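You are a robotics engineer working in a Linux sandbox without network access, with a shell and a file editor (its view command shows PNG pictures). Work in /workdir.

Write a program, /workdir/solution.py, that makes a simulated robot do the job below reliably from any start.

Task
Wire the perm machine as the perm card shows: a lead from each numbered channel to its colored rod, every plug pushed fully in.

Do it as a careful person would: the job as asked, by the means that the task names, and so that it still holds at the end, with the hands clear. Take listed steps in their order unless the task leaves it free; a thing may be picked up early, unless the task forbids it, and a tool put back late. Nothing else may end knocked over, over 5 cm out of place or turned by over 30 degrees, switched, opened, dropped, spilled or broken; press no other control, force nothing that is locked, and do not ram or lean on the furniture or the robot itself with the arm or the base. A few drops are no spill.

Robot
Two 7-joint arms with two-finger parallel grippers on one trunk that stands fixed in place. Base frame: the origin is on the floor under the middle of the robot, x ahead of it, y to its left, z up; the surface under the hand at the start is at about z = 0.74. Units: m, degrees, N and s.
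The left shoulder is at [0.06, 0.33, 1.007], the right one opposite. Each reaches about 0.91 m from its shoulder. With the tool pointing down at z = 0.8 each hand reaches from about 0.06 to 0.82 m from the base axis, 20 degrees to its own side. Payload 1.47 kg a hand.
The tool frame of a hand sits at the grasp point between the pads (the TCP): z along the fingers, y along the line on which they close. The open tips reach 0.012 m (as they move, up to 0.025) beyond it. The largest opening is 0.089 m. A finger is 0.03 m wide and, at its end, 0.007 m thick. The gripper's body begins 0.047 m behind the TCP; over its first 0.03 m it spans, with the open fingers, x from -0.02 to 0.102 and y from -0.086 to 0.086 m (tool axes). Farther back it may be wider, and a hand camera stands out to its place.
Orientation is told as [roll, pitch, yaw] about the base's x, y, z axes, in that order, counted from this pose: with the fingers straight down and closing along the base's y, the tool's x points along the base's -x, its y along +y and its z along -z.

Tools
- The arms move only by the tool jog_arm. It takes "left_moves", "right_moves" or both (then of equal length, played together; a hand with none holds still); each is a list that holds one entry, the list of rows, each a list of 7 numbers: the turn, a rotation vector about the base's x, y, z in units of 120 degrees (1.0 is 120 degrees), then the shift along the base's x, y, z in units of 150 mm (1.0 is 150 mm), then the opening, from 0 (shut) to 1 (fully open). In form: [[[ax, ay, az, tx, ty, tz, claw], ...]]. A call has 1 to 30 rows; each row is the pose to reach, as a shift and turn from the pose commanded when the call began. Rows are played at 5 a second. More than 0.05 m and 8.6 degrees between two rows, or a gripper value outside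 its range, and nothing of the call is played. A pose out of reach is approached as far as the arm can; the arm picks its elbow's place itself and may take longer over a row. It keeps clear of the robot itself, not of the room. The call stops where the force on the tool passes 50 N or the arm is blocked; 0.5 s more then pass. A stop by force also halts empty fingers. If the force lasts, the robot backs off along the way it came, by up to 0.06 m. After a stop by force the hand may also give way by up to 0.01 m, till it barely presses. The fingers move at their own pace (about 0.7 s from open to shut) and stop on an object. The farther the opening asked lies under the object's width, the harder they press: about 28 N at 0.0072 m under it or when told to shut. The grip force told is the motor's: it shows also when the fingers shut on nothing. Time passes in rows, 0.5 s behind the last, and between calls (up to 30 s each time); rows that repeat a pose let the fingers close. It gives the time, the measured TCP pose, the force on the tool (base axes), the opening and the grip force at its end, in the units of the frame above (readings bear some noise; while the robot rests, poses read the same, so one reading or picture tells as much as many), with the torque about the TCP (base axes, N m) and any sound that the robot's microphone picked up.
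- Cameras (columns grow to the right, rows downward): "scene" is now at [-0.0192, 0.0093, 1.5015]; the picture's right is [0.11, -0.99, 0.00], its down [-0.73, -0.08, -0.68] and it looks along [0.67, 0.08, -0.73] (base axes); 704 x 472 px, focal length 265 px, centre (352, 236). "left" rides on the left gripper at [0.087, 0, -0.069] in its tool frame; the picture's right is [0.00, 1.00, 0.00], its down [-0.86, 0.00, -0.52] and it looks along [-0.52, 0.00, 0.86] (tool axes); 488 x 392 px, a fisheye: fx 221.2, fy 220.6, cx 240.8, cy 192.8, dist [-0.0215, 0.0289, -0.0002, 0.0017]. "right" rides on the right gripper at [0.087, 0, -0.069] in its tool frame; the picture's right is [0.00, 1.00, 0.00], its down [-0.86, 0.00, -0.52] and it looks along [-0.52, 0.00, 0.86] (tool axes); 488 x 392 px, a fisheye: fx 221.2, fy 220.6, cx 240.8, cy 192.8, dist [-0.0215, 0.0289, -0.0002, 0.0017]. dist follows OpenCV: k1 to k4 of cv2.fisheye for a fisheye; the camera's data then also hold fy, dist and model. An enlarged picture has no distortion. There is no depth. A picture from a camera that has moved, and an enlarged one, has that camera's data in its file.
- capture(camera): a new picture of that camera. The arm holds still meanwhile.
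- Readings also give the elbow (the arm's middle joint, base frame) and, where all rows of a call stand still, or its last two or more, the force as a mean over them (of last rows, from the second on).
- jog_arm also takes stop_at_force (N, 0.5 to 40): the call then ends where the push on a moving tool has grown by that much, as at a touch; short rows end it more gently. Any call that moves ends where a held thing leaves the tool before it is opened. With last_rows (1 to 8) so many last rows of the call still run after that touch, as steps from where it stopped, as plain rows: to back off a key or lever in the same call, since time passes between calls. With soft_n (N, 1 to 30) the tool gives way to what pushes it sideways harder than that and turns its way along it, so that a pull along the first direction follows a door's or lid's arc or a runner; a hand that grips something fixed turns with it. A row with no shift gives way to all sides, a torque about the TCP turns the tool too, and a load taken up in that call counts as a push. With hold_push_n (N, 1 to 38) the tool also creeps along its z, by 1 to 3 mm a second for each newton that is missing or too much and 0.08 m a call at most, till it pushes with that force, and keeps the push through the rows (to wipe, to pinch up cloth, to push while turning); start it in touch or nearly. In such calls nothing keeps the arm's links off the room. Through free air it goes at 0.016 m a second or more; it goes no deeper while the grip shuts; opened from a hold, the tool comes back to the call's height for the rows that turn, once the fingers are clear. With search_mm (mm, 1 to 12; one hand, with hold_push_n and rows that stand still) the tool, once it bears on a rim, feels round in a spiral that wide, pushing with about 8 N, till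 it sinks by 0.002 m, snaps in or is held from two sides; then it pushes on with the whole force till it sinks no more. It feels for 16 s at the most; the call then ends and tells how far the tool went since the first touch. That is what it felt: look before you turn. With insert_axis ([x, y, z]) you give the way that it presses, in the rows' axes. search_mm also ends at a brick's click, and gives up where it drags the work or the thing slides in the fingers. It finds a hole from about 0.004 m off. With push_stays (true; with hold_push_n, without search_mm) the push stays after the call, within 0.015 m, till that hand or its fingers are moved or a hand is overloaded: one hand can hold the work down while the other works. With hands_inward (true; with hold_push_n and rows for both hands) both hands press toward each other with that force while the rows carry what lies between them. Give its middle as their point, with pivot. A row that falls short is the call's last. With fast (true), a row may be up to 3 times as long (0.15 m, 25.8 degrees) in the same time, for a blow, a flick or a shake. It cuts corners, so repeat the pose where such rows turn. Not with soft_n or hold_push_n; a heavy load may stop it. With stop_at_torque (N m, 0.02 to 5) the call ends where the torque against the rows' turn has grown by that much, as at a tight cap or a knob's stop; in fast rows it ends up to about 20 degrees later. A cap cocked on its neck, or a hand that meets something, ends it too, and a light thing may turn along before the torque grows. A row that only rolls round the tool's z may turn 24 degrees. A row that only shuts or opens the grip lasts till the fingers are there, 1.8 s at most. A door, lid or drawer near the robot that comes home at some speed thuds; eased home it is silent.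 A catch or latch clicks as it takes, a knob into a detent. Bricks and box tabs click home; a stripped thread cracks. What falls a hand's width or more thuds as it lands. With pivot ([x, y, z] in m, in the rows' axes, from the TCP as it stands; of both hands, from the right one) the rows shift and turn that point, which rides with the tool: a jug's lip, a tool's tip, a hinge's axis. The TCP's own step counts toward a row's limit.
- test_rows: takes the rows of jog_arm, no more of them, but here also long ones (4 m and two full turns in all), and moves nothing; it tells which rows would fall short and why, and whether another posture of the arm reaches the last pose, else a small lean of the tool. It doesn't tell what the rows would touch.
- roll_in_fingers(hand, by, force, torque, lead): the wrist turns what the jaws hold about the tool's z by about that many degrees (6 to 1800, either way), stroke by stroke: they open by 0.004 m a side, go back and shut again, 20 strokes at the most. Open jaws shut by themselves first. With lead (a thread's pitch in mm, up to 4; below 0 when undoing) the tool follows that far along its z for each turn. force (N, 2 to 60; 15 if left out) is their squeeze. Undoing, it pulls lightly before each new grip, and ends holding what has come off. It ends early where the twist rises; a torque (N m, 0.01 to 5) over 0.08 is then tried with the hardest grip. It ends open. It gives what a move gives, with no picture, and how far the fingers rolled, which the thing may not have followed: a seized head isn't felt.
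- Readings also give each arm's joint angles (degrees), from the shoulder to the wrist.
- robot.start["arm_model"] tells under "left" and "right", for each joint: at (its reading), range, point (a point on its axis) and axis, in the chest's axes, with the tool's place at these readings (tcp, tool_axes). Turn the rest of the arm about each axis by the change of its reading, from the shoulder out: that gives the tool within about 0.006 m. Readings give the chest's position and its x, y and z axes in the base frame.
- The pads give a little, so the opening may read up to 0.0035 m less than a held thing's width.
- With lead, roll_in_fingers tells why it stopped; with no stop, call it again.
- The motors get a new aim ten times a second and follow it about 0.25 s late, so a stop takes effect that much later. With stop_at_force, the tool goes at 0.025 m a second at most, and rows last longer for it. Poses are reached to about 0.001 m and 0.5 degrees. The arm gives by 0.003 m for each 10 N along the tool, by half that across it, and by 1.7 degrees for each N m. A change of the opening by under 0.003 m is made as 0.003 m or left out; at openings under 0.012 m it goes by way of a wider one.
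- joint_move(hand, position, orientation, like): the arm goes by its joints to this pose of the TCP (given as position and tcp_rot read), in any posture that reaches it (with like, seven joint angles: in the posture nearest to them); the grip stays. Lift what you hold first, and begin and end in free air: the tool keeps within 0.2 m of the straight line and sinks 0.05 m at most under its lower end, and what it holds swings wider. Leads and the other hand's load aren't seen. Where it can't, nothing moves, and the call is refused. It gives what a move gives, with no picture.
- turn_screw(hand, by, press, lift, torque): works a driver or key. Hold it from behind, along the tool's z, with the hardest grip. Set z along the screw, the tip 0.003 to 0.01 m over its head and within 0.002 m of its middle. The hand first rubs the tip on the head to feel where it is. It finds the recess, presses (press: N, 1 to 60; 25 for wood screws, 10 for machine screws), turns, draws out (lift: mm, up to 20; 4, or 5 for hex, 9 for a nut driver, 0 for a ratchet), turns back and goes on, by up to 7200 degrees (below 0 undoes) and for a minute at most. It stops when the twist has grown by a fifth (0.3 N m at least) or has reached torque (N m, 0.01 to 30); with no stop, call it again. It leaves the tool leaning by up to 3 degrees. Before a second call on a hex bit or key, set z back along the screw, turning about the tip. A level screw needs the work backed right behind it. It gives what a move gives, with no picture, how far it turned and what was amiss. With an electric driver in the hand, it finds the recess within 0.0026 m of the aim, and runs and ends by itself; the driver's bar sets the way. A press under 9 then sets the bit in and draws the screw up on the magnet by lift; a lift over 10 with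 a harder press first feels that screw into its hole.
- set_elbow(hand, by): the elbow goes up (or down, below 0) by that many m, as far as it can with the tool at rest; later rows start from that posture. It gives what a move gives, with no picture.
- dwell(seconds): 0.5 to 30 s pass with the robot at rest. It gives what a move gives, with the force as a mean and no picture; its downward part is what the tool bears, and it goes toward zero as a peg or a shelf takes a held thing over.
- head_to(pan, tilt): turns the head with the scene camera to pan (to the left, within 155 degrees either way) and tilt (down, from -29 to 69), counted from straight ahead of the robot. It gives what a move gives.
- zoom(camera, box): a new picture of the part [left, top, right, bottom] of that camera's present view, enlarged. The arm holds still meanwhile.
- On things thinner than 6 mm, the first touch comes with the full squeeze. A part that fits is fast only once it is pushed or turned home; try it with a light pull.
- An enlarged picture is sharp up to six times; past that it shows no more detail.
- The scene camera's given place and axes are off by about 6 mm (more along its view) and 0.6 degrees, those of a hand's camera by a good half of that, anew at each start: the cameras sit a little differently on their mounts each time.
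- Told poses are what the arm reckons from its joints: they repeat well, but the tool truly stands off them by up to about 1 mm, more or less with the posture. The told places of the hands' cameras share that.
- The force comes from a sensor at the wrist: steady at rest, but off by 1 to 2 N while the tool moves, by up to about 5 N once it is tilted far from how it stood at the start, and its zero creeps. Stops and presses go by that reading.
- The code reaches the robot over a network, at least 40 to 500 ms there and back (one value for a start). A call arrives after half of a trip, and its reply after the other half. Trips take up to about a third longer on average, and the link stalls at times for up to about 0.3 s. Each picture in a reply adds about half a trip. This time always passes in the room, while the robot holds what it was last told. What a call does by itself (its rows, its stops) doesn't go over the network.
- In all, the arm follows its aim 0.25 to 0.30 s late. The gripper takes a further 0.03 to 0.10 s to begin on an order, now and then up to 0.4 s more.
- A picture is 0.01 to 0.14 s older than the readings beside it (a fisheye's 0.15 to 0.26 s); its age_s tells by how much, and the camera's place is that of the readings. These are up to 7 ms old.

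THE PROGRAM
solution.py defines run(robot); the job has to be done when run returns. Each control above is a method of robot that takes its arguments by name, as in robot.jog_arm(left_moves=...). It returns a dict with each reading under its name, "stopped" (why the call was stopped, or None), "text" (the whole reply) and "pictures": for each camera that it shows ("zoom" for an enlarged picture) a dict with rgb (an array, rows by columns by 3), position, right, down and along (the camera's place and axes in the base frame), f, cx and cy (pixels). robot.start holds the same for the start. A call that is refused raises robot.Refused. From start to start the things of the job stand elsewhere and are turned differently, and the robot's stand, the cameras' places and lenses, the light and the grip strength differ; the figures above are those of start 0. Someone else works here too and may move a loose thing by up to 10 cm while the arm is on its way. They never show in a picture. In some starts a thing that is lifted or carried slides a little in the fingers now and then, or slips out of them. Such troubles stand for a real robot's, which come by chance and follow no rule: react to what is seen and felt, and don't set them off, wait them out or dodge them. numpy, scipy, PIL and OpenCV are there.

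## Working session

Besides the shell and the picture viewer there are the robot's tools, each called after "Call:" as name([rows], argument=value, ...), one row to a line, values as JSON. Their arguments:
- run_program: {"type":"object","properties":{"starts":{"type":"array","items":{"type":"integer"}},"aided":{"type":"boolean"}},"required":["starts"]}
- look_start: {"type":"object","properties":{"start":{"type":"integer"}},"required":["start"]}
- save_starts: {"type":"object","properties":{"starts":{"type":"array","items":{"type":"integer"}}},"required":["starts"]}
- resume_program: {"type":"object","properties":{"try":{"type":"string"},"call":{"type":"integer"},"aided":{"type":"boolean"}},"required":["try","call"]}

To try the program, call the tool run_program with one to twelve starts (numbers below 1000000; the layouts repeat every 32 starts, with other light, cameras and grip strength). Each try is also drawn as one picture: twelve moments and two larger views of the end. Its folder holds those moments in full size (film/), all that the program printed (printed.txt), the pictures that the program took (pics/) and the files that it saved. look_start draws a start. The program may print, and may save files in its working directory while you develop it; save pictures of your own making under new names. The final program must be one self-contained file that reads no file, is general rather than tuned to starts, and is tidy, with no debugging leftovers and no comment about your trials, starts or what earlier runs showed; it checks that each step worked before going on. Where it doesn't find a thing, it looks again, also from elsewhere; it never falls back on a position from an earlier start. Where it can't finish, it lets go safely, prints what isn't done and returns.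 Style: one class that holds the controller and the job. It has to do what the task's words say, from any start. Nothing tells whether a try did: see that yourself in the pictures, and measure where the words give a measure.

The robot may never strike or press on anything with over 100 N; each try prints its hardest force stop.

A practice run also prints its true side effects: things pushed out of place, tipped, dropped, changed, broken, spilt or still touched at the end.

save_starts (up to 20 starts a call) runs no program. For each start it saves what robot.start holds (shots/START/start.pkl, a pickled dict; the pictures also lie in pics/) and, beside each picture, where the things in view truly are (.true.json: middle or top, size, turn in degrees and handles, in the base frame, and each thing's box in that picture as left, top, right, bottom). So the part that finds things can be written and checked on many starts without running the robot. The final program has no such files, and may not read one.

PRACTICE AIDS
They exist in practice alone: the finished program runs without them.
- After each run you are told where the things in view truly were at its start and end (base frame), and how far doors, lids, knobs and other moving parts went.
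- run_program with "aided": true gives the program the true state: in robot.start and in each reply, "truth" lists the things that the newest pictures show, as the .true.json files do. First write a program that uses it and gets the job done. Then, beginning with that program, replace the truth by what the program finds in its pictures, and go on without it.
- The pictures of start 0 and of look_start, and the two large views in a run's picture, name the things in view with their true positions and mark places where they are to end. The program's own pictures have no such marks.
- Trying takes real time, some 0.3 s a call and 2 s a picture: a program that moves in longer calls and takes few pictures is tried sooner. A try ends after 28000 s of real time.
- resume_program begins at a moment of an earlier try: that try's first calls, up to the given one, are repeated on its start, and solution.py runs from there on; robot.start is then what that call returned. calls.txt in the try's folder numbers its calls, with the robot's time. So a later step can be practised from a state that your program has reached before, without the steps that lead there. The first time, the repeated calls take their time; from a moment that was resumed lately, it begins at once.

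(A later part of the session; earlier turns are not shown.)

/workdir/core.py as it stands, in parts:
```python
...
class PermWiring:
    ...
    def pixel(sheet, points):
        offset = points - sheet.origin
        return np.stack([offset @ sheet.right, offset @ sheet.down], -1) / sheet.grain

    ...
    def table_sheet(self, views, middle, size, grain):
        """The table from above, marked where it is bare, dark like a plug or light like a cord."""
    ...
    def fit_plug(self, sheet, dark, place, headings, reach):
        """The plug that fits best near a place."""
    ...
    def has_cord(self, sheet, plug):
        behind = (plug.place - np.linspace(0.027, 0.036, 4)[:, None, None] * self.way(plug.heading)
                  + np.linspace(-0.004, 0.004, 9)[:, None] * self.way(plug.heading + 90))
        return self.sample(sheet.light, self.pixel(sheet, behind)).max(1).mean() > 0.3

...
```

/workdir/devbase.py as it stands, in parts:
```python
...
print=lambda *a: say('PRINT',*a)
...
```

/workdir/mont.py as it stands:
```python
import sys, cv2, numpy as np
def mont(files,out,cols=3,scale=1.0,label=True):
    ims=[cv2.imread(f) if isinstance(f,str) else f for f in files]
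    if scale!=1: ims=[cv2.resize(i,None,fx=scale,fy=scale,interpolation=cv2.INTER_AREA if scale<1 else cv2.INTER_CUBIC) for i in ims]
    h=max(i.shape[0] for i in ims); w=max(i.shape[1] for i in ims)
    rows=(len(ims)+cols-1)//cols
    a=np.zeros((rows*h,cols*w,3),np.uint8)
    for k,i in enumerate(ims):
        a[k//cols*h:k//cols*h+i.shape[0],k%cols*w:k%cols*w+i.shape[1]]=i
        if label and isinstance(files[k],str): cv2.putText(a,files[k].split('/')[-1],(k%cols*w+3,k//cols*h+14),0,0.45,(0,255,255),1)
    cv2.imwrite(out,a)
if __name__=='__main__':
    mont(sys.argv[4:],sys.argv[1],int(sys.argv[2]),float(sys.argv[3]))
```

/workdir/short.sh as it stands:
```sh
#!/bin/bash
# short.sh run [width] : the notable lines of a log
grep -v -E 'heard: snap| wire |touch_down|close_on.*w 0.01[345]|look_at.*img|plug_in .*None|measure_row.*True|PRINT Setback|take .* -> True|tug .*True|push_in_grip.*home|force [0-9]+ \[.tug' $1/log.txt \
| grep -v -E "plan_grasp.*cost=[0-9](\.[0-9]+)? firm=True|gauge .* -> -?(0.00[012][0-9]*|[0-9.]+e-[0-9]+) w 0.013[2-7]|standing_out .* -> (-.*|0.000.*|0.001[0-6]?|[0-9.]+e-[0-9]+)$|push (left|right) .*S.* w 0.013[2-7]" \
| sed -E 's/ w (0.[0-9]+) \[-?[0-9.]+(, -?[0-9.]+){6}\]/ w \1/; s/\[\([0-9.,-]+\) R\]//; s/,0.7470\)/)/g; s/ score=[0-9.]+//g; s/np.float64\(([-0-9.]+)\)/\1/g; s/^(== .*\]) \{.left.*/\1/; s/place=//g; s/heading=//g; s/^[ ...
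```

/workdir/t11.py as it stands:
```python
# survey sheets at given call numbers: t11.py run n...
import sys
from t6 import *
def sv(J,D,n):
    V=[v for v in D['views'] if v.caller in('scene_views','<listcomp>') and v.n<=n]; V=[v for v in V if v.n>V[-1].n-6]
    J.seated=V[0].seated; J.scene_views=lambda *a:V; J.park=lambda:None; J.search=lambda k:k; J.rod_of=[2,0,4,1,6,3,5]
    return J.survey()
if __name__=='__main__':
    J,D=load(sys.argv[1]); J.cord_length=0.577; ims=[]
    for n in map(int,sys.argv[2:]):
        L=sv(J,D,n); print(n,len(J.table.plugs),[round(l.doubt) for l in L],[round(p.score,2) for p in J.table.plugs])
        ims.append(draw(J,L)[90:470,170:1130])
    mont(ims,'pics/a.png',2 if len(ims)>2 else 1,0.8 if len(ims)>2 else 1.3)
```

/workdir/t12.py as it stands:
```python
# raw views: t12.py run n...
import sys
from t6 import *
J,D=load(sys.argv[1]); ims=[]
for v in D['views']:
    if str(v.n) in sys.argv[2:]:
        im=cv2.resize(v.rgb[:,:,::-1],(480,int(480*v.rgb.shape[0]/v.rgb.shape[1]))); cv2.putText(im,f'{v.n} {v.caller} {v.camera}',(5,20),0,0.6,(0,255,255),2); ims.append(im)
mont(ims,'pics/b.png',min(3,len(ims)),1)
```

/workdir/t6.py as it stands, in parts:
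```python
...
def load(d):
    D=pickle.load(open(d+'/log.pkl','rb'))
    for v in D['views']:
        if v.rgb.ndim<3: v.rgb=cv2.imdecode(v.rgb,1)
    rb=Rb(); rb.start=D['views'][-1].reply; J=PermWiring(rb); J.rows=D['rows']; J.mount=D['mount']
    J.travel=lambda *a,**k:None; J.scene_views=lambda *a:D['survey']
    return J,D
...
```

View /workdir/pics/b.png

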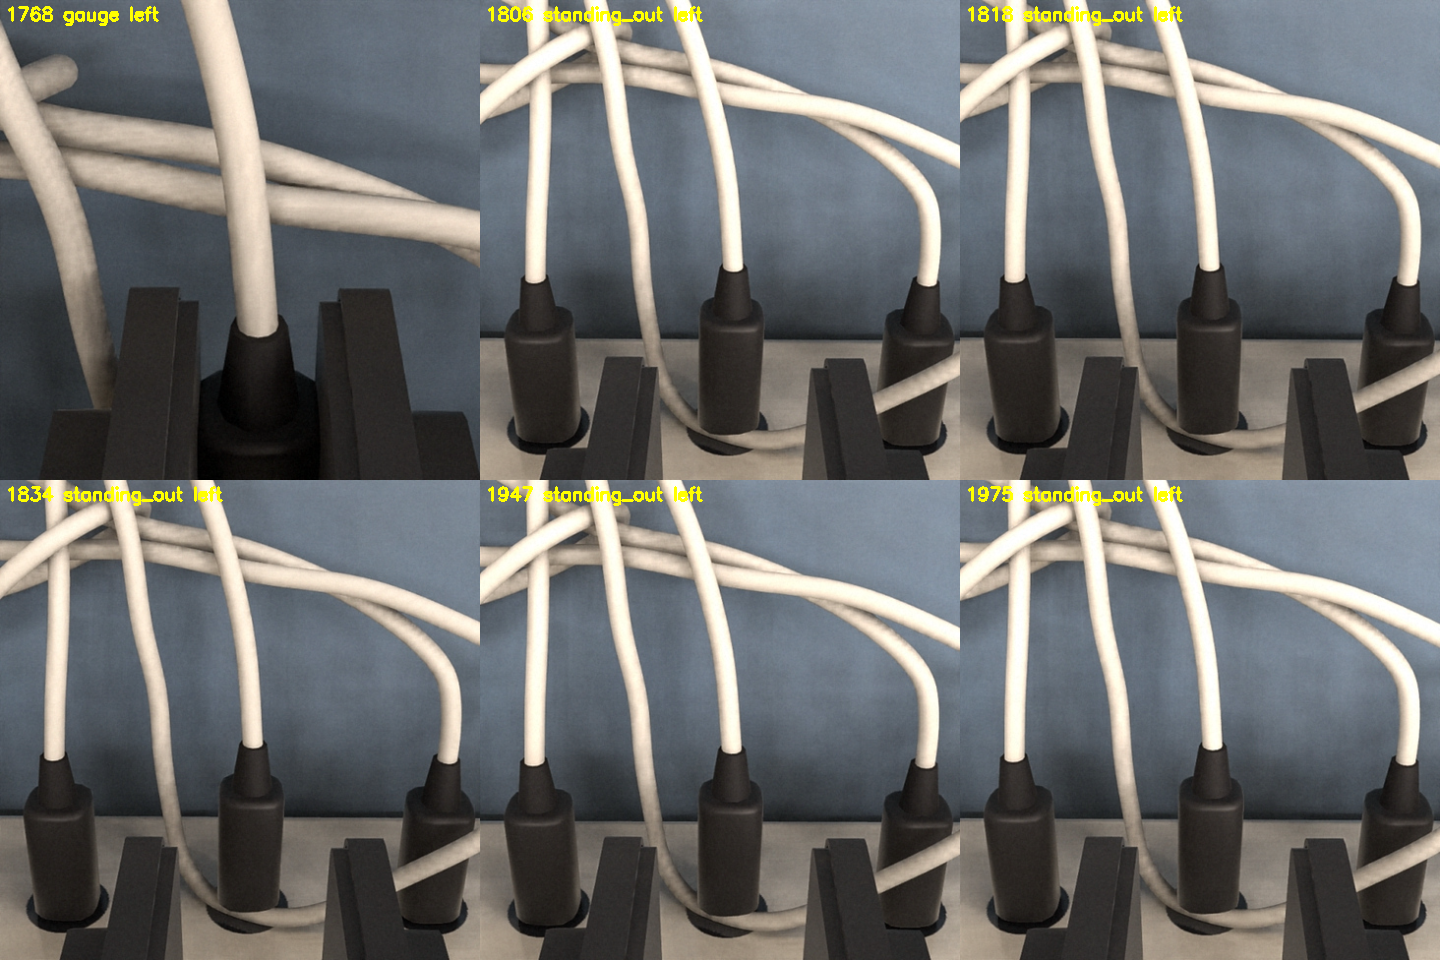

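```bash
cd /workdir; ./short.sh runs/039_start15 170 | head -50; python3 t12.py runs/039_start15 103 144 184; cp pics/b.png pics/c.png; python3 t11.py runs/039_start15 51 100 141 181
```

```text
== 51 t47.6 survey 14 0.578 [29, 7, 7, 7, 17, 7, 7]
54 plan_grasp  -> {cost=17.7 firm=False opening=0.021}
58 take [left {(0.6325,0.4429) 63.12}] -> False w 0.0136
65 lay_down [left] -> (0.5760,0.4155)
65 relocate [{(0.6325,0.4429) 63.12}] -> None
100 search  -> [{(0.3465,-0.2238) -92.75} {(0.4326,-0.1283) -91.12} {(0.4945,-0.3281) -83.56} {(0.3895,0.3952) 83.54} {(0.4944,-0.1727) -88.69} {(0.4555,0.4917) 83.82} {(
== 100 t142.5 survey 14 0.578 [12, 111, 7, 8, 7, 8, 7]
103 look_at [left {(0.6772,0.4803) 76.49}] SETBACK a plug was not where the head had seen it
103 take [left {(0.6772,0.4803) 76.49}] SETBACK a plug was not where the head had seen it
140 search  -> [{(0.3464,-0.2238) -92.77} {(0.4326,-0.1283) -91.11} {(0.4945,-0.3281) -83.54} {(0.3895,0.3952) 83.53} {(0.4944,-0.1727) -88.46} {(0.4555,0.4918) 84.13} {(
== 140 t213.3 survey 14 0.578 [6, 7, 111, 8, 7, 7, 8]
144 look_at [left {(0.6773,0.4803) 76.47}] SETBACK a plug was not where the head had seen it
144 take [left {(0.6773,0.4803) 76.47}] SETBACK a plug was not where the head had seen it
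181 search  -> [{(0.3464,-0.2238) -92.75} {(0.4326,-0.1283) -91.12} {(0.4945,-0.3281) -83.52} {(0.3895,0.3952) 83.47} {(0.4944,-0.1727) -88.68} {(0.4555,0.4917) 83.92} {(
== 181 t279.7 survey 14 0.578 [11, 7, 110, 8, 7, 8, 7]
184 look_at [left {(0.6772,0.4803) 76.39}] SETBACK a plug was not where the head had seen it
184 slide_out [{(0.6772,0.4803) 76.39}] SETBACK a plug was not where the head had seen it
221 search  -> [{(0.3464,-0.2238) -92.77} {(0.4326,-0.1283) -91.06} {(0.4945,-0.3280) -83.52} {(0.3895,0.3951) 83.52} {(0.4944,-0.1727) -88.66} {(0.4555,0.4917) 84.09} {(
== 221 t349.6 survey 14 0.578 [6, 111, 7, 7, 7, 7, 8]
236 set_down [right] -> None
236 go [{}] SETBACK the right hand did not get where it was sent ('(0.5154,-0.1546,0.8270)', [-0.2, 0.1, -98.7], [-1.7, 16.1, 23.3, 123.0, -9.1, 42.6, -53.7])
236 drag [{(0.5633,-0.1271) -103}] SETBACK the right hand did not get where it was sent
273 search  -> [{(0.3465,-0.2237) -92.91} {(0.4326,-0.1283) -91.35} {(0.4945,-0.3280) -83.74} {(0.3897,0.3953) 84.04} {(0.4555,0.4917) 84.19} {(0.5005,0.4475) 85.48} {(0.
== 273 t440.4 survey 14 0.578 [320, 8, 5, 8, 6, 8, 7]
287 lay_down [right] -> (0.5730,-0.2645)
287 relocate [{(0.6095,-0.2913) -87.21}] -> None
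322 search  -> [{(0.3464,-0.2238) -92.78} {(0.4326,-0.1283) -91.11} {(0.4945,-0.3280) -83.5} {(0.3895,0.3951) 83.48} {(0.4555,0.4917) 84.06} {(0.5003,0.4474) 85.26} {(0.5
== 322 t530.7 survey 13 0.578 [58, 10, 8, 7, 8, 7]
325 plan_grasp  -> {cost=40 firm=False opening=0.021}
329 take [left {(0.5815,0.3242) 94.1}] -> False w 0.0136
334 lay_down [left] -> (0.5456,0.3257)
371 search  -> [{(0.3464,-0.2238) -92.75} {(0.4326,-0.1283) -91.1} {(0.4945,-0.3281) -83.47} {(0.3895,0.3952) 83.54} {(0.4555,0.4917) 83.89} {(0.5585,0.4273) 76.76} {(0.5
== 371 t624.0 survey 14 0.578 [300, 11, 8, 13, 6, 7, 7]
379 close_on  -> -0.0005 w 0.0279 [1.3 0.7 2.3]
382 slide_out [{(0.6382,-0.1829) -87.43}] -> None
417 search  -> [{(0.3465,-0.2237) -92.9} {(0.4326,-0.1283) -91.3} {(0.4945,-0.3280) -83.75} {(0.3896,0.3954) 83.98} {(0.5664,-0.2890) -86.74} {(0.4555,0.4918) 84.14} {(0.
== 417 t706.1 survey 14 0.578 [300, 8, 15, 8, 6, 7, 7]
522 search  -> [{(0.3464,-0.2238) -92.78} {(0.4326,-0.1284) -91.15} {(0.4945,-0.3281) -83.53} {(0.3895,0.3952) 83.43} {(0.4555,0.4917) 84.15} {(0.5665,-0.2894) -88.69} {(
== 522 t862.2 survey 12 0.578 [300, 8, 10, 7, 8, 8]
625 search  -> [{(0.3465,-0.2237) -92.92} {(0.4327,-0.1285) -91.24} {(0.4945,-0.3280) -83.66} {(0.3896,0.3953) 84.02} {(0.4555,0.4917) 84.16} {(0.5005,0.4475) 85.09} {(0.
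== 625 t1017.9 survey 10 0.578 [300, 9, 8, 8, 7]
628 look_at [left {(0.4503,0.4148) 77.3}] SETBACK a plug was not where the head had seen it
628 take [left {(0.4503,0.4148) 77.3}] SETBACK a plug was not where the head had seen it
628 relocate [{(0.4503,0.4148) 77.3}] SETBACK a plug was not where the head had seen it
665 search  -> [{(0.3464,-0.2238) -92.76} {(0.4326,-0.1284) -91.01} {(0.4945,-0.3281) -83.48} {(0.3895,0.3952) 83.57} {(0.4555,0.4918) 84.09} {(0.5004,0.4475) 85.34} {(0.
== 665 t1089.5 survey 9 0.578 [8, 8, 8, 7]
668 plan_grasp  -> {cost=40 firm=False opening=0.021}
671 close_on  SETBACK the fingers did not close on a plug
671 take [right {(0.5110,-0.1654) -96.81}] SETBACK the fingers did not close on a plug
671 drag [{(0.5110,-0.1654) -96.81}] SETBACK the fingers did not close on a plug
51 14 [29, 6, 7, 6, 19, 6, 6] [np.float32(0.87), np.float32(0.85), np.float32(0.88), np.float32(0.84), np.float32(0.85), np.float32(0.82), np.float32(0.83), np.float32(0.81), np.float32(0.85), np.float32(0.84), np.float32(0.82), np.float32(0.79), np.float32(0.76), np.float32(0.69)]
100 13 [111, 6, 6, 6, 7, 6] [np.float32(0.87), np.float32(0.84), np.float32(0.86), np.float32(0.84), np.float32(0.8), np.float32(0.82), np.float32(0.81), np.float32(0.84), np.float32(0.84), np.float32(0.84), np.float32(0.82), np.float32(0.8), np.float32(0.7)]
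141 13 [7, 110, 7, 6, 6, 7] [np.float32(0.87), np.float32(0.84), np.float32(0.86), np.float32(0.84), np.float32(0.8), np.float32(0.83), np.float32(0.81), np.float32(0.84), np.float32(0.84), np.float32(0.84), np.float32(0.82), np.float32(0.8), np.float32(0.71)]
181 13 [6, 110, 6, 6, 6, 6] [np.float32(0.87), np.float32(0.84), np.float32(0.86), np.float32(0.84), np.float32(0.8), np.float32(0.83), np.float32(0.81), np.float32(0.84), np.float32(0.84), np.float32(0.84), np.float32(0.82), np.float32(0.8), np.float32(0.71)]
```

View /workdir/pics/c.png

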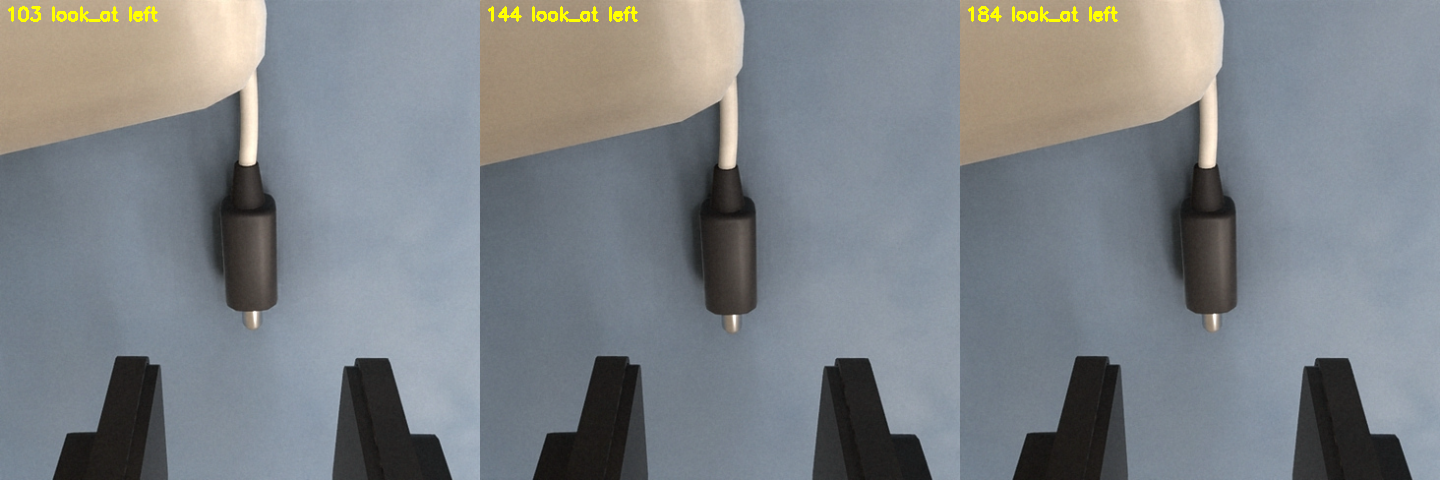

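View /workdir/pics/a.png

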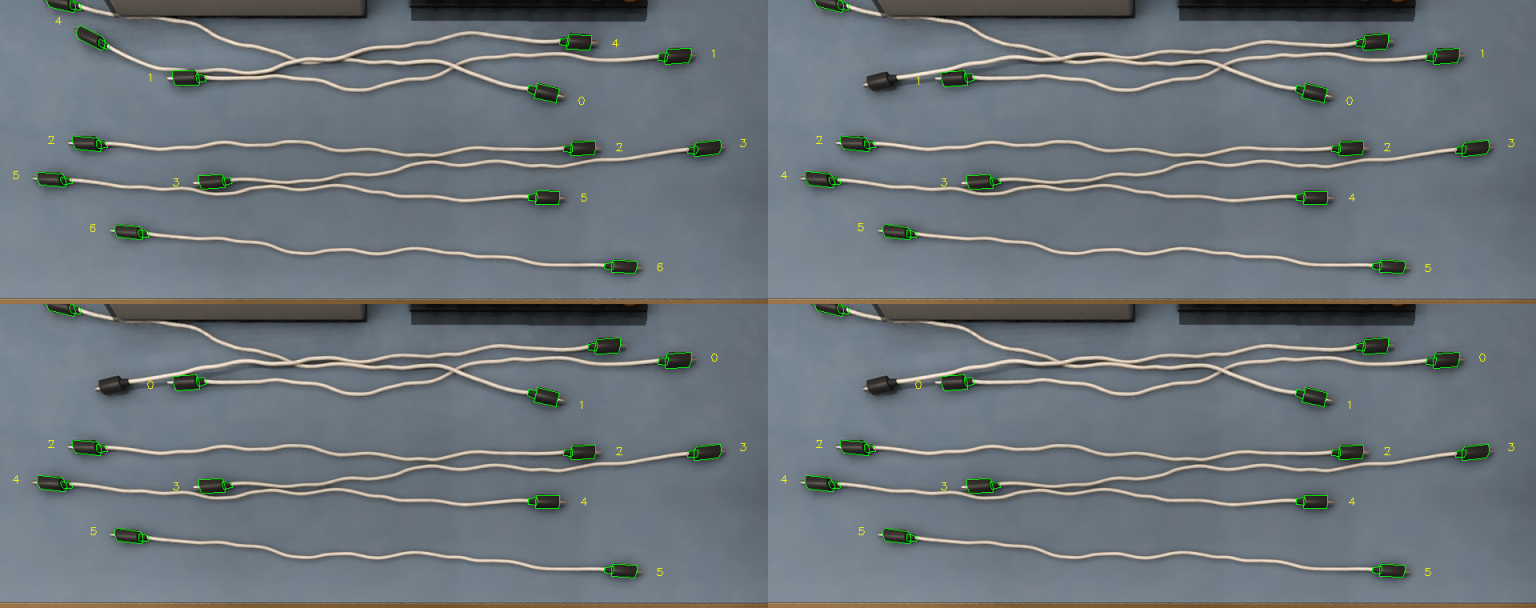

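```bash
cd /workdir && cat t6.py | head -50; cat > t19.py <<'E'
from t11 import *
J,D=load('runs/039_start15'); J.cord_length=.577
v=[v for v in D['views'] if v.n==103][0]; J.seated=v.seated
sv(J,D,51)
p=np.array([0.6772,0.4803,0.747])
S=J.table_sheet([v],p,(0.12,0.12),0.0004)
ims=[np.uint8(S.rgb[:,:,::-1]),cv2.cvtColor(np.uint8(S.dark*255),8),cv2.cvtColor(np.uint8(np.clip(S.light,0,1)*255),8),cv2.cvtColor(np.uint8(S.seen*255),8)]
pl=J.fit_plug(S,S.dark,p,np.arange(60,100,2),0.008); print(pl,J.has_cord(S,pl))
sv(J,D,100); T=J.table; p=np.array([0.576,0.4155,0.747])
r=J.fit_plug(T,T.dark,p,np.arange(0,360,10),0.015); print(r,J.has_cord(T,r))
r=J.fit_plug(T,T.dark,p,np.arange(60,130,2),0.015); print(r,J.has_cord(T,r))
c=tuple(J.pixel(T,p))
for im in (T.rgb[:,:,::-1],np.dstack([T.dark*255]*3),np.dstack([np.clip(T.light,0,1)*255]*3)):
    ims.append(np.uint8(cv2.resize(cv2.getRectSubPix(np.float32(im),(120,120),c),(301,301))))
mont(ims,'pics/a.png',4,1)
E
python3 t19.py
```

```text
import sys,pickle,time
from core import *
from mont import mont
np.set_printoptions(precision=4,suppress=True,linewidth=220)
class Rb: pass
def load(d):
    D=pickle.load(open(d+'/log.pkl','rb'))
    for v in D['views']:
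        if v.rgb.ndim<3: v.rgb=cv2.imdecode(v.rgb,1)
    rb=Rb(); rb.start=D['views'][-1].reply; J=PermWiring(rb); J.rows=D['rows']; J.mount=D['mount']
    J.travel=lambda *a,**k:None; J.scene_views=lambda *a:D['survey']
    return J,D
def draw(J,L):
    S=J.table; im=S.rgb[:,:,::-1].astype(np.uint8).copy(); im[~S.seen]//=2
    for p in S.plugs:
        for q in J.outline(S,p.place,p.heading): cv2.polylines(im,[np.int32(np.round(q+J.pixel(S,p.place)))],True,(0,255,0))
    for k,l in enumerate(L):
        for p in l.plugs.values(): cv2.putText(im,str(k),tuple(J.pixel(S,p.place+J.way(p.heading)*0.045).astype(int)+[-4,4]),0,0.45,(0,255,255))
    return im
if __name__=='__main__':
    ims=[]
    for d in sys.argv[1:]:
        J,D=load(d); t=time.time(); L=J.survey(); print(d,len(J.table.plugs),J.cord_length,[round(l.doubt) for l in L],round(time.time()-t,1),min(p.score for p in J.table.plugs))
        ims.append(draw(J,L)[20:500,150:1150])
    mont(ims,'pics/a.png',2,0.9)
namespace(place=array([0.6779, 0.4826, 0.747 ]), score=np.float32(0.818218), heading=80.0777235248363) False
namespace(place=array([0.5763, 0.4147, 0.747 ]), score=np.float32(0.76214236), heading=90.0) False
namespace(place=array([0.576 , 0.4146, 0.747 ]), score=np.float32(0.7631014), heading=91.84823393721405) False
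```

View /workdir/pics/a.png

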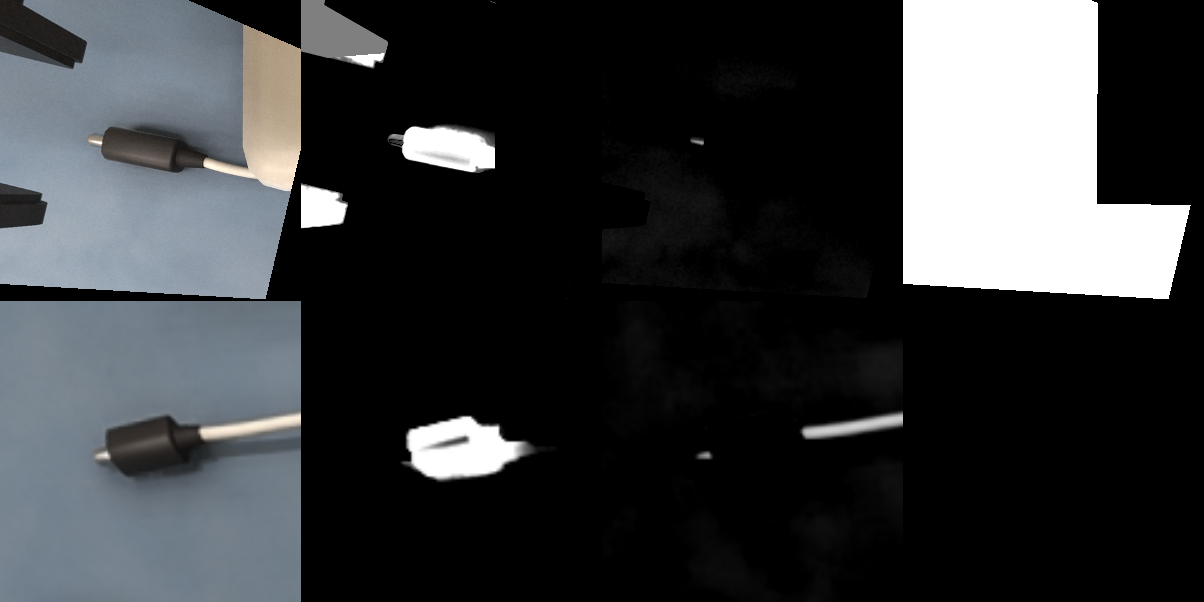

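```bash
cd /workdir && awk '/^== 9[0-9][0-9] /,/^== 1[0-9][0-9][0-9] /' runs/039_start15/log.txt | cut -c1-260 | head -60; sed -n '955,975p' runs/039_start15/calls.txt; ls runs/039_start15/pics | awk -F_ '{print $1}' | tr '\n' ' ' | cut -c1-300
```

```text
== 905 t1502.3 survey 8 0.578 [300, 133, 9, 8] {'left': {2, 3, 5}, 'right': {1, 3, 4}}
905-908 t1509.7 look_at [right {place=(0.5078,-0.1648,0.7470) score=0.8269 heading=-99.33}] -> [img {place=(0.5099,-0.1666,0.7470) score=0.8337 heading=-97.94}]
908-908 t1509.7 plan_grasp  -> {cost=12 firm=False opening=0.021}
909-910 t1515.5 touch_down [right [(0.5082,-0.1785,0.7655) R]] -> -0.0002
908-911 t1516.8 close_on  -> -0.0002 w 0.0136 [-0.3 -0.4 -0.1]
905-912 t1519.0 take [right {place=(0.5078,-0.1648,0.7470) score=0.8269 heading=-99.33}] -> False w 0.0136
914-917 t1530.8 set_down [right] -> None
913-917 t1530.8 go [{[(0.4728,-0.1866,0.7855) R]}] SETBACK the right hand did not get where it was sent ('(0.4760,-0.1672,0.8150)', [0.2, 0.1, -92.9], [-1.9, 10.4, 23.2, 133.1, -6.7, 37.2, -60.8])
912-917 t1530.8 lay_down [right] SETBACK the right hand did not get where it was sent
905-917 t1530.8 relocate [{place=(0.5078,-0.1648,0.7470) score=0.8269 heading=-99.33}] SETBACK the right hand did not get where it was sent
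PRINT Setback: the right hand did not get where it was sent
928-954 t1592.4 search  -> [{place=(0.3464,-0.2238,0.7470) score=0.8702 heading=-92.76} {place=(0.4166,-0.1266,0.7470) score=0.8436 heading=-99.18} {place=(0.3895,0.3951,0.7470) score=0.8403 heading=83.45} {place=(0.4780,-0.1552,0.7470) score=0.7826 heading=-9
== 954 t1592.4 survey 8 0.578 [300, 64, 10, 7] {'left': {2, 3, 5}, 'right': {1, 3, 4}}
954-958 t1604.1 look_at [right {place=(0.4985,-0.0424,0.7470) score=0.7154 heading=85.64}] -> [img {place=(0.5011,-0.0465,0.7470) score=0.5982 heading=-79.79}]
958-958 t1604.1 plan_grasp  -> {cost=40 firm=False opening=0.021}
960-961 t1616.4 touch_down [right [(0.4992,-0.0362,0.7695) R]] -> -0.0007
958-962 t1617.9 close_on  -> -0.0007 w 0.0147 [-0.1 -0.3 -0.4]
954-963 t1620.0 take [right {place=(0.4985,-0.0424,0.7470) score=0.7154 heading=85.64}] -> False w 0.0147
954-963 t1620.0 wire [{plugs={{place=(0.4923,0.5133,0.7470) score=0.8089 heading=102.8} {place=(0.4985,-0.0424,0.7470) score=0.7154 heading=85.64}} doubt=300}] SETBACK a plug lay awkwardly and has to be laid down afresh
PRINT Setback: a plug lay awkwardly and has to be laid down afresh
   !!STOP 964 stopped in row 3 (right hand): the held thing left the tool; the commanded pose is now the measured one
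   force 967 ['let_go', 'set_down'] {'right': [6.3, 0.2, -3.0]}
964-967 t1627.1 set_down [right] -> None
963-967 t1627.1 go [{[(0.4491,-0.0930,0.7989) R]}] SETBACK the right hand did not get where it was sent ('(0.4648,-0.0760,0.8510)', [0.6, 0.5, -90.2], [-103.8, -14.2, 134.6, 125.0, 14.4, 45.0, -68.2])
963-967 t1627.1 lay_down [right] SETBACK the right hand did not get where it was sent
   !!STOP 968 stopped in row 3 (right hand): the force on the tool passed its limit at 68 N (the readings are from after the stop); the commanded pose is now the me
   force 968 ['park', 'survey'] {'right': [17.3, 3.9, -13.7]}
976-1002 t1678.3 search  -> [{place=(0.3464,-0.2238,0.7470) score=0.8698 heading=-92.79} {place=(0.4166,-0.1265,0.7470) score=0.8446 heading=-99.21} {place=(0.4825,-0.1568,0.7470) score=0.8339 heading=-98.87} {place=(0.3895,0.3951,0.7470) score=0.8391 heading=
== 1002 t1678.3 survey 8 0.578 [17, 300, 9, 8] {'left': {2, 3, 5}, 'right': {1, 3, 4}}
955 1599.4 s jog_arm
956 1603.0 s jog_arm
957 1604.1 s dwell
958 1604.2 s zoom
959 1609.0 s jog_arm
960 1612.5 s jog_arm
961 1616.4 s jog_arm
962 1617.9 s jog_arm
963 1620.0 s jog_arm
964 1623.6 s jog_arm
965 1624.6 s jog_arm
966 1625.7 s jog_arm
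967 1627.1 s jog_arm
968 1629.3 s jog_arm
969 1632.7 s joint_move
970 1632.8 s capture
971 1632.9 s zoom
972 1633.1 s zoom
973 1633.3 s zoom
974 1633.4 s zoom
975 1633.6 s zoom
000 000 000 000 000 000 005 005 006 006 007 007 008 008 009 009 010 010 011 011 015 015 018 018 022 022 025 025 029 029 035 035 038 038 042 042 045 045 048 048 052 052 053 053 054 054 055 055 056 056 057 057 058 058 062 062 081 081 082 082 083 083 084 084 085 085 086 086 087 087 091 091 095 095 098 
```

```bash
cd /workdir && ./short.sh runs/039_start15 150 | grep -v 'search  ->' | sed -n '42,130p'
```

```text
714 close_on  SETBACK the fingers did not close on a plug
714 take [right {(0.5099,-0.1651) -96.47}] SETBACK the fingers did not close on a plug
714 drag [{(0.5099,-0.1651) -96.47}] SETBACK the fingers did not close on a plug
== 751 t1235.2 survey 9 0.578 [8, 8, 8, 7]
== 854 t1386.8 survey 8 0.578 [18, 14, 9, 7]
870 lay_down [left (0.4613,0.4960,0.7400)] -> (0.4914,0.5059)
870 drag [{(0.5005,0.4476) 85.53}] -> None
== 905 t1502.3 survey 8 0.578 [300, 133, 9, 8]
908 plan_grasp  -> {cost=12 firm=False opening=0.021}
912 take [right {(0.5078,-0.1648) -99.33}] -> False w 0.0136
917 set_down [right] -> None
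917 go [{}] SETBACK the right hand did not get where it was sent ('(0.4760,-0.1672,0.8150)', [0.2, 0.1, -92.9], [-1.9, 10.4, 23.2, 133.1, -6.7, 37.2, 
917 lay_down [right] SETBACK the right hand did not get where it was sent
917 relocate [{(0.5078,-0.1648) -99.33}] SETBACK the right hand did not get where it was sent
== 954 t1592.4 survey 8 0.578 [300, 64, 10, 7]
958 plan_grasp  -> {cost=40 firm=False opening=0.021}
963 take [right {(0.4985,-0.0424) 85.64}] -> False w 0.0147
   !!STOP 964 stopped in row 3 (right hand): the held thing left the tool; the commanded pose is now the measured one
   force 967 ['let_go', 'set_down'] {'right': [6.3, 0.2, -3.0]}
967 set_down [right] -> None
967 go [{}] SETBACK the right hand did not get where it was sent ('(0.4648,-0.0760,0.8510)', [0.6, 0.5, -90.2], [-103.8, -14.2, 134.6, 125.0, 14.4, 45
967 lay_down [right] SETBACK the right hand did not get where it was sent
   !!STOP 968 stopped in row 3 (right hand): the force on the tool passed its limit at 68 N (the readings are from after the stop); the commanded pose
   force 968 ['park', 'survey'] {'right': [17.3, 3.9, -13.7]}
== 1002 t1678.3 survey 8 0.578 [17, 300, 9, 8]
1011 gauge [left] -> -0.0038 w 0.0136
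1011 take [left {(0.4903,0.5035) 90.7}] -> False w 0.0136
1016 lay_down [left] -> (0.5313,0.4857)
== 1053 t1769.4 survey 8 0.578 [300, 24, 8, 8]
1062 gauge [left] -> None w 0.0136
1062 take [left {(0.5313,0.4865) 87.31}] -> False w 0.0136
1067 lay_down [left] -> (0.4962,0.4659)
== 1104 t1860.5 survey 8 0.578 [300, 40, 9, 8]
1122 gauge [left] -> None w 0.0136
1122 take [left {(0.5011,0.4703) 132.8}] -> False w 0.0136
1127 lay_down [left] -> (0.5413,0.4857)
1134 lay_down [right] -> (0.4434,-0.1739)
== 1172 t1977.5 survey 8 0.578 [300, 47, 8, 7]
1181 gauge [left] -> 0.0004 w 0.0141
1186 lay_down [left] -> (0.4809,0.4059)
1186 relocate [{(0.4933,0.4137) 107.5}] -> None
== 1221 t2066.3 survey 8 0.578 [300, 36, 9, 7]
1239 gauge [left] -> 0.0012 w 0.0143
   force 1240 ['travel', 'tug'] {'left': [0.4, -0.2, -0.1], 'right': [0.7, 3.2, -1.2]}
1243 set_down [right] -> None
1243 go [{ [(0.4825,-0.1590,0.8085) R]}] SETBACK the right hand did not get where it was sent ('(0.4839,0.4050,0.8081)', [-0.1, 0.0, 89.8], [-14.5, 8.
1243 tug [[left right]] SETBACK the right hand did not get where it was sent
1248 lay_down [left] -> (0.5159,0.4058)
== 1288 t2183.5 survey 8 0.578 [35, 300, 9, 8]
1306 gauge [left] -> 0.002 w 0.0143
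   force 1307 ['travel', 'tug'] {'left': [0.7, -0.1, 0.0], 'right': [0.6, 2.3, -1.0]}
1309 tug [[left right]] -> False
1314 lay_down [left] -> (0.4809,0.3959)
1319 set_down [right] -> None
1319 go [{}] SETBACK the right hand did not get where it was sent ('(0.5105,-0.1568,0.8145)', [-0.1, -0.1, -90.5], [0.2, 16.6, 21.3, 124.6, -9.3, 40.4
1319 lay_down [right] SETBACK the right hand did not get where it was sent
== 1333 t2255.9 survey 8 0.578 [13, 55, 9, 8]
1336 plan_grasp  -> {cost=23.3 firm=False opening=0.021}
1343 set_down [left] -> None
1343 go [{}] SETBACK the left hand did not get where it was sent ('(0.6498,0.4531,0.8210)', [-16.9, 0.1, 71.7], [-11.3, 27.5, -2.3, 110.0, 20.3, 29.5,
1343 take [left {(0.6703,0.4355) 62.1}] SETBACK the left hand did not get where it was sent
1343 relocate [{(0.6703,0.4355) 62.1}] SETBACK the left hand did not get where it was sent
== 1354 t2284.3 survey 8 0.578 [10, 128, 9, 8]
1357 plan_grasp  -> {cost=46.25 firm=False opening=0.027}
1364 set_down [left] -> None
1364 go [{}] SETBACK the left hand did not get where it was sent ('(0.6481,0.4445,0.8163)', [-16.9, 0.0, 83.8], [-6.0, 27.0, -5.9, 112.8, 18.0, 25.2, 
1364 take [left {(0.6696,0.4362) 64.05}] SETBACK the left hand did not get where it was sent
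1364 relocate [{(0.6696,0.4362) 64.05}] SETBACK the left hand did not get where it was sent
== 1401 t2366.9 survey 8 0.578 [300, 53, 9, 7]
1404 plan_grasp  -> {cost=12 firm=False opening=0.021}
1408 take [right {(0.5100,-0.1633) -93.2}] -> False w 0.0136
1413 set_down [right] -> None
1413 go [{}] SETBACK the right hand did not get where it was sent ('(0.4807,-0.1719,0.8154)', [0.1, 0.2, -89.9], [-1.4, 10.8, 21.9, 132.4, -6.3, 37.6,
1413 lay_down [right] SETBACK the right hand did not get where it was sent
== 1450 t2448.8 survey 8 0.578 [54, 300, 10, 7]
1459 take [right {(0.4800,-0.1575) -92.01}] -> False w 0.0136
1464 set_down [right] -> None
1464 go [{}] SETBACK the right hand did not get where it was sent ('(0.4157,-0.1281,0.8287)', [0.2, 0.1, -97.0], [4.1, 1.8, 25.4, 140.5, -1.3, 37.6, -
1464 lay_down [right] SETBACK the right hand did not get where it was sent
== 1475 t2482.9 survey 8 0.578 [12, 10, 129, 7]
1478 plan_grasp  -> {cost=40 firm=False opening=0.021}
1482 take [right {(0.4252,-0.1354) -103.7}] -> False w 0.0136
1487 set_down [right] -> None
1487 go [{}] SETBACK the right hand did not get where it was sent ('(0.4119,-0.1131,0.8176)', [0.1, 0.2, -115.3], [2.3, 4.5, 29.1, 140.1, -3.7, 35.8, 
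1487 lay_down [right] SETBACK the right hand did not get where it was sent
1487 relocate [{(0.4252,-0.1354) -103.7}] SETBACK the right hand did not get where it was sent
== 1498 t2517.0 survey 8 0.578 [9, 15, 130, 8]
1501 plan_grasp  -> {cost=40 firm=False opening=0.021}
1504 close_on  SETBACK the fingers did not close on a plug
```

```bash
cd /workdir && for s in 8 9 10 11 13 15; do for h in left right; do echo -n "$s $h: "; grep "gauge \[$h\]" runs/039_start$s/log.txt | sed -E 's/.*-> ([-0-9.eNone]+) w ([0-9.]+)/\1 \2/' | awk '{if($1=="None")printf "N "; else printf "%.1f%s ", $1*1000, ($2>0.0139||$2<0.013)?"*":""}'; echo; done; done; grep -h "standing_out" runs/039_start10/log.txt | sed -E 's/.*standing_out \[(.)[a-z]+ (.)\] -> (.*)/\1\2 \3/' | awk '{printf "%s:%.1f ",$1,$2*1000}'
```

```text
8 left: 0.2 -1.2 0.4 0.4 0.2 0.2 0.2 1.0 0.4 0.4 0.4 0.8 0.4 0.4 
8 right: 2.0 2.2 2.2 1.6 1.6 1.8 1.6 1.8 1.8 1.6 1.8 2.0 1.2 1.0 1.4 1.6 2.0 2.0 1.6 1.4 1.4 
9 left: 1.8 2.0 0.8* 1.0* 1.4 1.2 1.2 1.2 1.6 2.2 2.6 1.2 1.2 1.8 1.0 1.2 0.8 1.2 
9 right: 2.0 2.0 2.0 1.0* 1.4* 1.4* 2.6 1.4 1.6 1.4 1.2 1.4 1.4 1.8 1.8 1.4 1.4 1.6 1.6 2.0 2.2 1.4 2.0 2.2 
10 left: 0.6 0.6 0.6 0.6 0.2 0.4 0.2 0.4 0.8 0.8 0.0* 0.0* 0.8 0.6 
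10 right: 2.2 2.4 2.6 2.2 2.6 -0.8* -1.4* -1.0* 1.8 2.2 2.2 0.6 1.0 1.0 1.6 1.4 2.0 2.0 3.0 1.0 1.4 1.4 2.0 2.4 2.4 2.2 2.4 2.4 
11 left: -0.2 -0.4 0.2 -0.2 0.6 0.8 0.6 0.4 0.8 0.8 0.4 0.4 0.8 0.6 0.4* 0.2* 
11 right: 1.2 1.8 1.2 1.0 1.4 1.4 -2.6 -0.2 0.6 1.2 1.2* 1.4* 1.4* 1.4 1.6 1.6 1.4 1.8 1.8 1.2* 1.2* 1.2* 1.4 1.6 1.6 -0.8* -0.8* -1.0* 
13 left: 1.0 1.0 1.2 1.4 1.4 1.6 1.4 1.6 1.6 1.8 1.6 1.2 1.0 1.0 
13 right: 1.8 1.8 1.8 2.0 2.0 1.8 3.0 2.2 2.2 2.2 1.4 1.8 1.8 1.8 1.4 1.4 1.4 1.8 1.8 2.0 1.4 1.4 1.0 
15 left: -2.2 -2.4 1.4 1.4 1.2 1.2 1.4 -3.8 N N 0.4* 1.2* 2.0* 1.2 1.4 0.4 0.4 1.4 1.2 1.6 2.4 
15 right: 0.8 1.4 1.2 1.0 1.2 1.4 2.0 2.2 1.2 1.6 1.2 0.8 1.2 1.6 2.6 -1.6 -1.4 -1.4 1.4 1.2 1.4 0.8 1.0 1.2 1.2 1.4 1.2 
l5:-0.2 r3:-0.8 l3:0.0 r1:0.0 l2:-0.2 r4:-0.2 l6:-0.4 r5:0.6 l1:-0.2 r0:0.0 l4:-0.8 r6:0.4 l0:0.0 r2:0.2 l0:0.2 l1:0.2 l2:0.2 l3:0.2 l4:0.0 l5:1.2 l6:-0.2 r6:0.2 r5:0.8 r4:0.0 r3:1.0 r2:0.4 r1:0.4 r0:0.0 
```

```bash
cd /workdir && ./short.sh runs/039_start11 130 | sed -E 's/search  ->.*/search/' | head -70
```

```text
== 51 t56.2 survey 14 0.578 [7, 176, 8, 11, 12, 12, 16]
59 close_on  -> 0.0005953 w 0.028 [-0.5 -0.3  2.2]
62 slide_out [{(0.5838,0.3144) 73.87}] -> None
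== 71 t98.1 survey 14 0.578 [7, 175, 9, 10, 11, 13, 16]
74 plan_grasp  -> {cost=40 firm=False opening=0.021}
77 close_on  SETBACK the fingers did not close on a plug
77 take [left {(0.5005,0.1773) 126.8}] SETBACK the fingers did not close on a plug
77 relocate [{(0.5005,0.1773) 126.8}] SETBACK the fingers did not close on a plug
== 88 t126.3 survey 14 0.578 [7, 176, 10, 11, 12, 13, 17]
91 plan_grasp  -> {cost=40 firm=False opening=0.021}
94 close_on  SETBACK the fingers did not close on a plug
94 take [left {(0.5029,0.1797) 124}] SETBACK the fingers did not close on a plug
== 105 t156.4 survey 14 0.578 [7, 177, 10, 10, 12, 13, 16]
121 lay_down [right (0.4086,-0.4448,0.7400)] -> (0.4036,-0.4448)
121 drag [{(0.6229,-0.4212) -83.14}] -> None
== 130 t234.5 survey 14 0.578 [10, 9, 9, 14, 13, 17, 16]
133 plan_grasp  -> {cost=21.3 firm=False opening=0.018}
137 take [right {(0.5850,-0.2384) -83.08}] -> False w 0.0144
142 lay_down [right] -> (0.5237,-0.3049)
== 153 t277.1 survey 14 0.578 [13, 15, 9, 14, 12, 16, 16]
169 lay_down [right (0.4086,-0.4448,0.7400)] -> (0.3686,-0.4447)
169 drag [{(0.5541,-0.4352) -91.24}] -> None
== 178 t360.8 survey 14 0.578 [14, 17, 14, 12, 15, 16, 15]
181 look_at [left {(0.4981,0.1655) 93.13}] SETBACK a plug was not where the head had seen it
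181 take [left {(0.4981,0.1655) 93.13}] SETBACK a plug was not where the head had seen it
181 relocate [{(0.4981,0.1655) 93.13}] SETBACK a plug was not where the head had seen it
== 192 t383.5 survey 14 0.578 [19, 16, 15, 13, 16, 15, 14]
208 lay_down [right (0.4086,-0.4448,0.7400)] -> (0.4736,-0.4449)
208 drag [{(0.4021,-0.4475) -89.33}] -> None
== 217 t467.6 survey 14 0.578 [14, 13, 12, 14, 113, 13, 106]
264 push_in_grip [left ] -> started
   push left -8.5/4 -8.8/9 -8.7/14 -8.3/18 -8.0/23 off [-0.2 -0.2] w 0.0056
275 push_from_behind [left 5] -> None
== 308 t596.9 survey 12 0.578 [18, 17, 13, 15, 10, 19]
322 lay_down [right] -> (0.3338,-0.2747)
322 relocate [{(0.2647,-0.2188) -147}] -> None
== 331 t639.2 survey 12 0.578 [18, 13, 16, 13, 10, 19]
345 lay_down [left] -> (0.4495,0.2452)
345 relocate [{(0.4520,0.1388) 134.3}] -> None
== 354 t681.5 survey 12 0.578 [14, 14, 15, 12, 11, 18]
370 lay_down [right (0.4086,-0.4448,0.7400)] -> (0.4036,-0.4448)
370 drag [{(0.5207,-0.2952) -82.86}] -> None
== 379 t763.1 survey 12 0.578 [94, 11, 22, 122, 36, 33]
386 take [left {(0.4591,-0.0298) 68.61}] -> False w 0.0136
391 lay_down [left] -> (0.3844,0.2252)
391 relocate [{(0.4591,-0.0298) 68.61}] -> None
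== 400 t811.4 survey 12 0.578 [104, 12, 14, 14, 19, 115]
412 plan_grasp  -> {cost=12 firm=False opening=0.021}
416 take [left {(0.5031,0.1776) 61.24}] -> False w 0.0136
421 lay_down [left] -> (0.5044,0.2351)
428 lay_down [right] -> (0.5037,-0.3549)
== 440 t888.7 survey 12 0.578 [8, 105, 11, 15, 13, 18]
456 lay_down [right (0.4086,-0.4448,0.7400)] -> (0.4036,-0.4448)
456 drag [{(0.5019,-0.3547) -89.2}] -> None
== 465 t970.5 survey 12 0.578 [17, 41, 23, 14, 18, 13]
477 look_at [right {(0.3202,-0.4183) 160.3}] SETBACK a plug was not where the head had seen it
477 take [right {(0.3202,-0.4183) 160.3}] SETBACK a plug was not where the head had seen it
482 lay_down [left] -> (0.3544,0.2253)
== 496 t1034.2 survey 12 0.578 [12, 127, 12, 17, 16, 14]
505 gauge [right] -> 0.0012 w 0.0144
525 gauge [right] -> 0.0014 w 0.0144
546 gauge [right] -> 0.0014 w 0.0144
   push right -2.7/0 -0.8/0 1.0/-0 2.6/1 3.2/3 4.9/7 5.1/9 6.5/14 7.5/18 7.8/21 11.5/19S 11.5/27 off [ 0.1 -0.9] w 0.0144
== 574 t1148.3 survey 10 0.578 [64, 20, 14, 12, 17]
== 650 t1258.0 survey 8 0.578 [56, 54, 19, 10]
653 plan_grasp  -> {cost=21.5 firm=False opening=0.021}
657 take [right {(0.3968,-0.3398) -89.11}] -> False w 0.0136
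662 lay_down [right] -> (0.4287,-0.3148)
662 relocate [{(0.3968,-0.3398) -89.11}] -> None
== 671 t1299.4 survey 8 0.578 [43, 300, 112, 34]
```

```bash
cd /workdir && python3 t11.py runs/039_start11 51 130 217 379 >/dev/null; python3 t12.py runs/039_start11 74 91 181 382 412 477; grep -E "^(7[1-9]|8[0-9]|9[0-4])-" runs/039_start11/log.txt | cut -c1-200
```

```text
71-74 t112.3 look_at [left {place=(0.5005,0.1773,0.7470) score=0.7221 heading=126.8}] -> [img {place=(0.5000,0.1764,0.7470) score=0.6024 heading=125.1}]
74-74 t112.3 plan_grasp  -> {cost=40 firm=False opening=0.021}
75-76 t117.9 touch_down [left [(0.5061,0.1679,0.7695) R]] -> 0.0085
74-77 t119.3 close_on  SETBACK the fingers did not close on a plug
71-77 t119.3 take [left {place=(0.5005,0.1773,0.7470) score=0.7221 heading=126.8}] SETBACK the fingers did not close on a plug
71-77 t119.3 relocate [{place=(0.5005,0.1773,0.7470) score=0.7221 heading=126.8}] SETBACK the fingers did not close on a plug
88-91 t142.1 look_at [left {place=(0.5029,0.1797,0.7470) score=0.6785 heading=124}] -> [img {place=(0.5026,0.1789,0.7470) score=0.732 heading=123.3}]
91-91 t142.1 plan_grasp  -> {cost=40 firm=False opening=0.021}
92-93 t147.2 touch_down [left [(0.5067,0.1726,0.7695) R]] -> 0.0079
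91-94 t148.6 close_on  SETBACK the fingers did not close on a plug
88-94 t148.6 take [left {place=(0.5029,0.1797,0.7470) score=0.6785 heading=124}] SETBACK the fingers did not close on a plug
88-94 t148.6 wire [{plugs={{place=(0.5029,0.1797,0.7470) score=0.6785 heading=124} {place=(0.6229,-0.4212,0.7470) score=0.8584 heading=-83.14}} doubt=175.5}] SETBACK the fingers did not close on a plu
```

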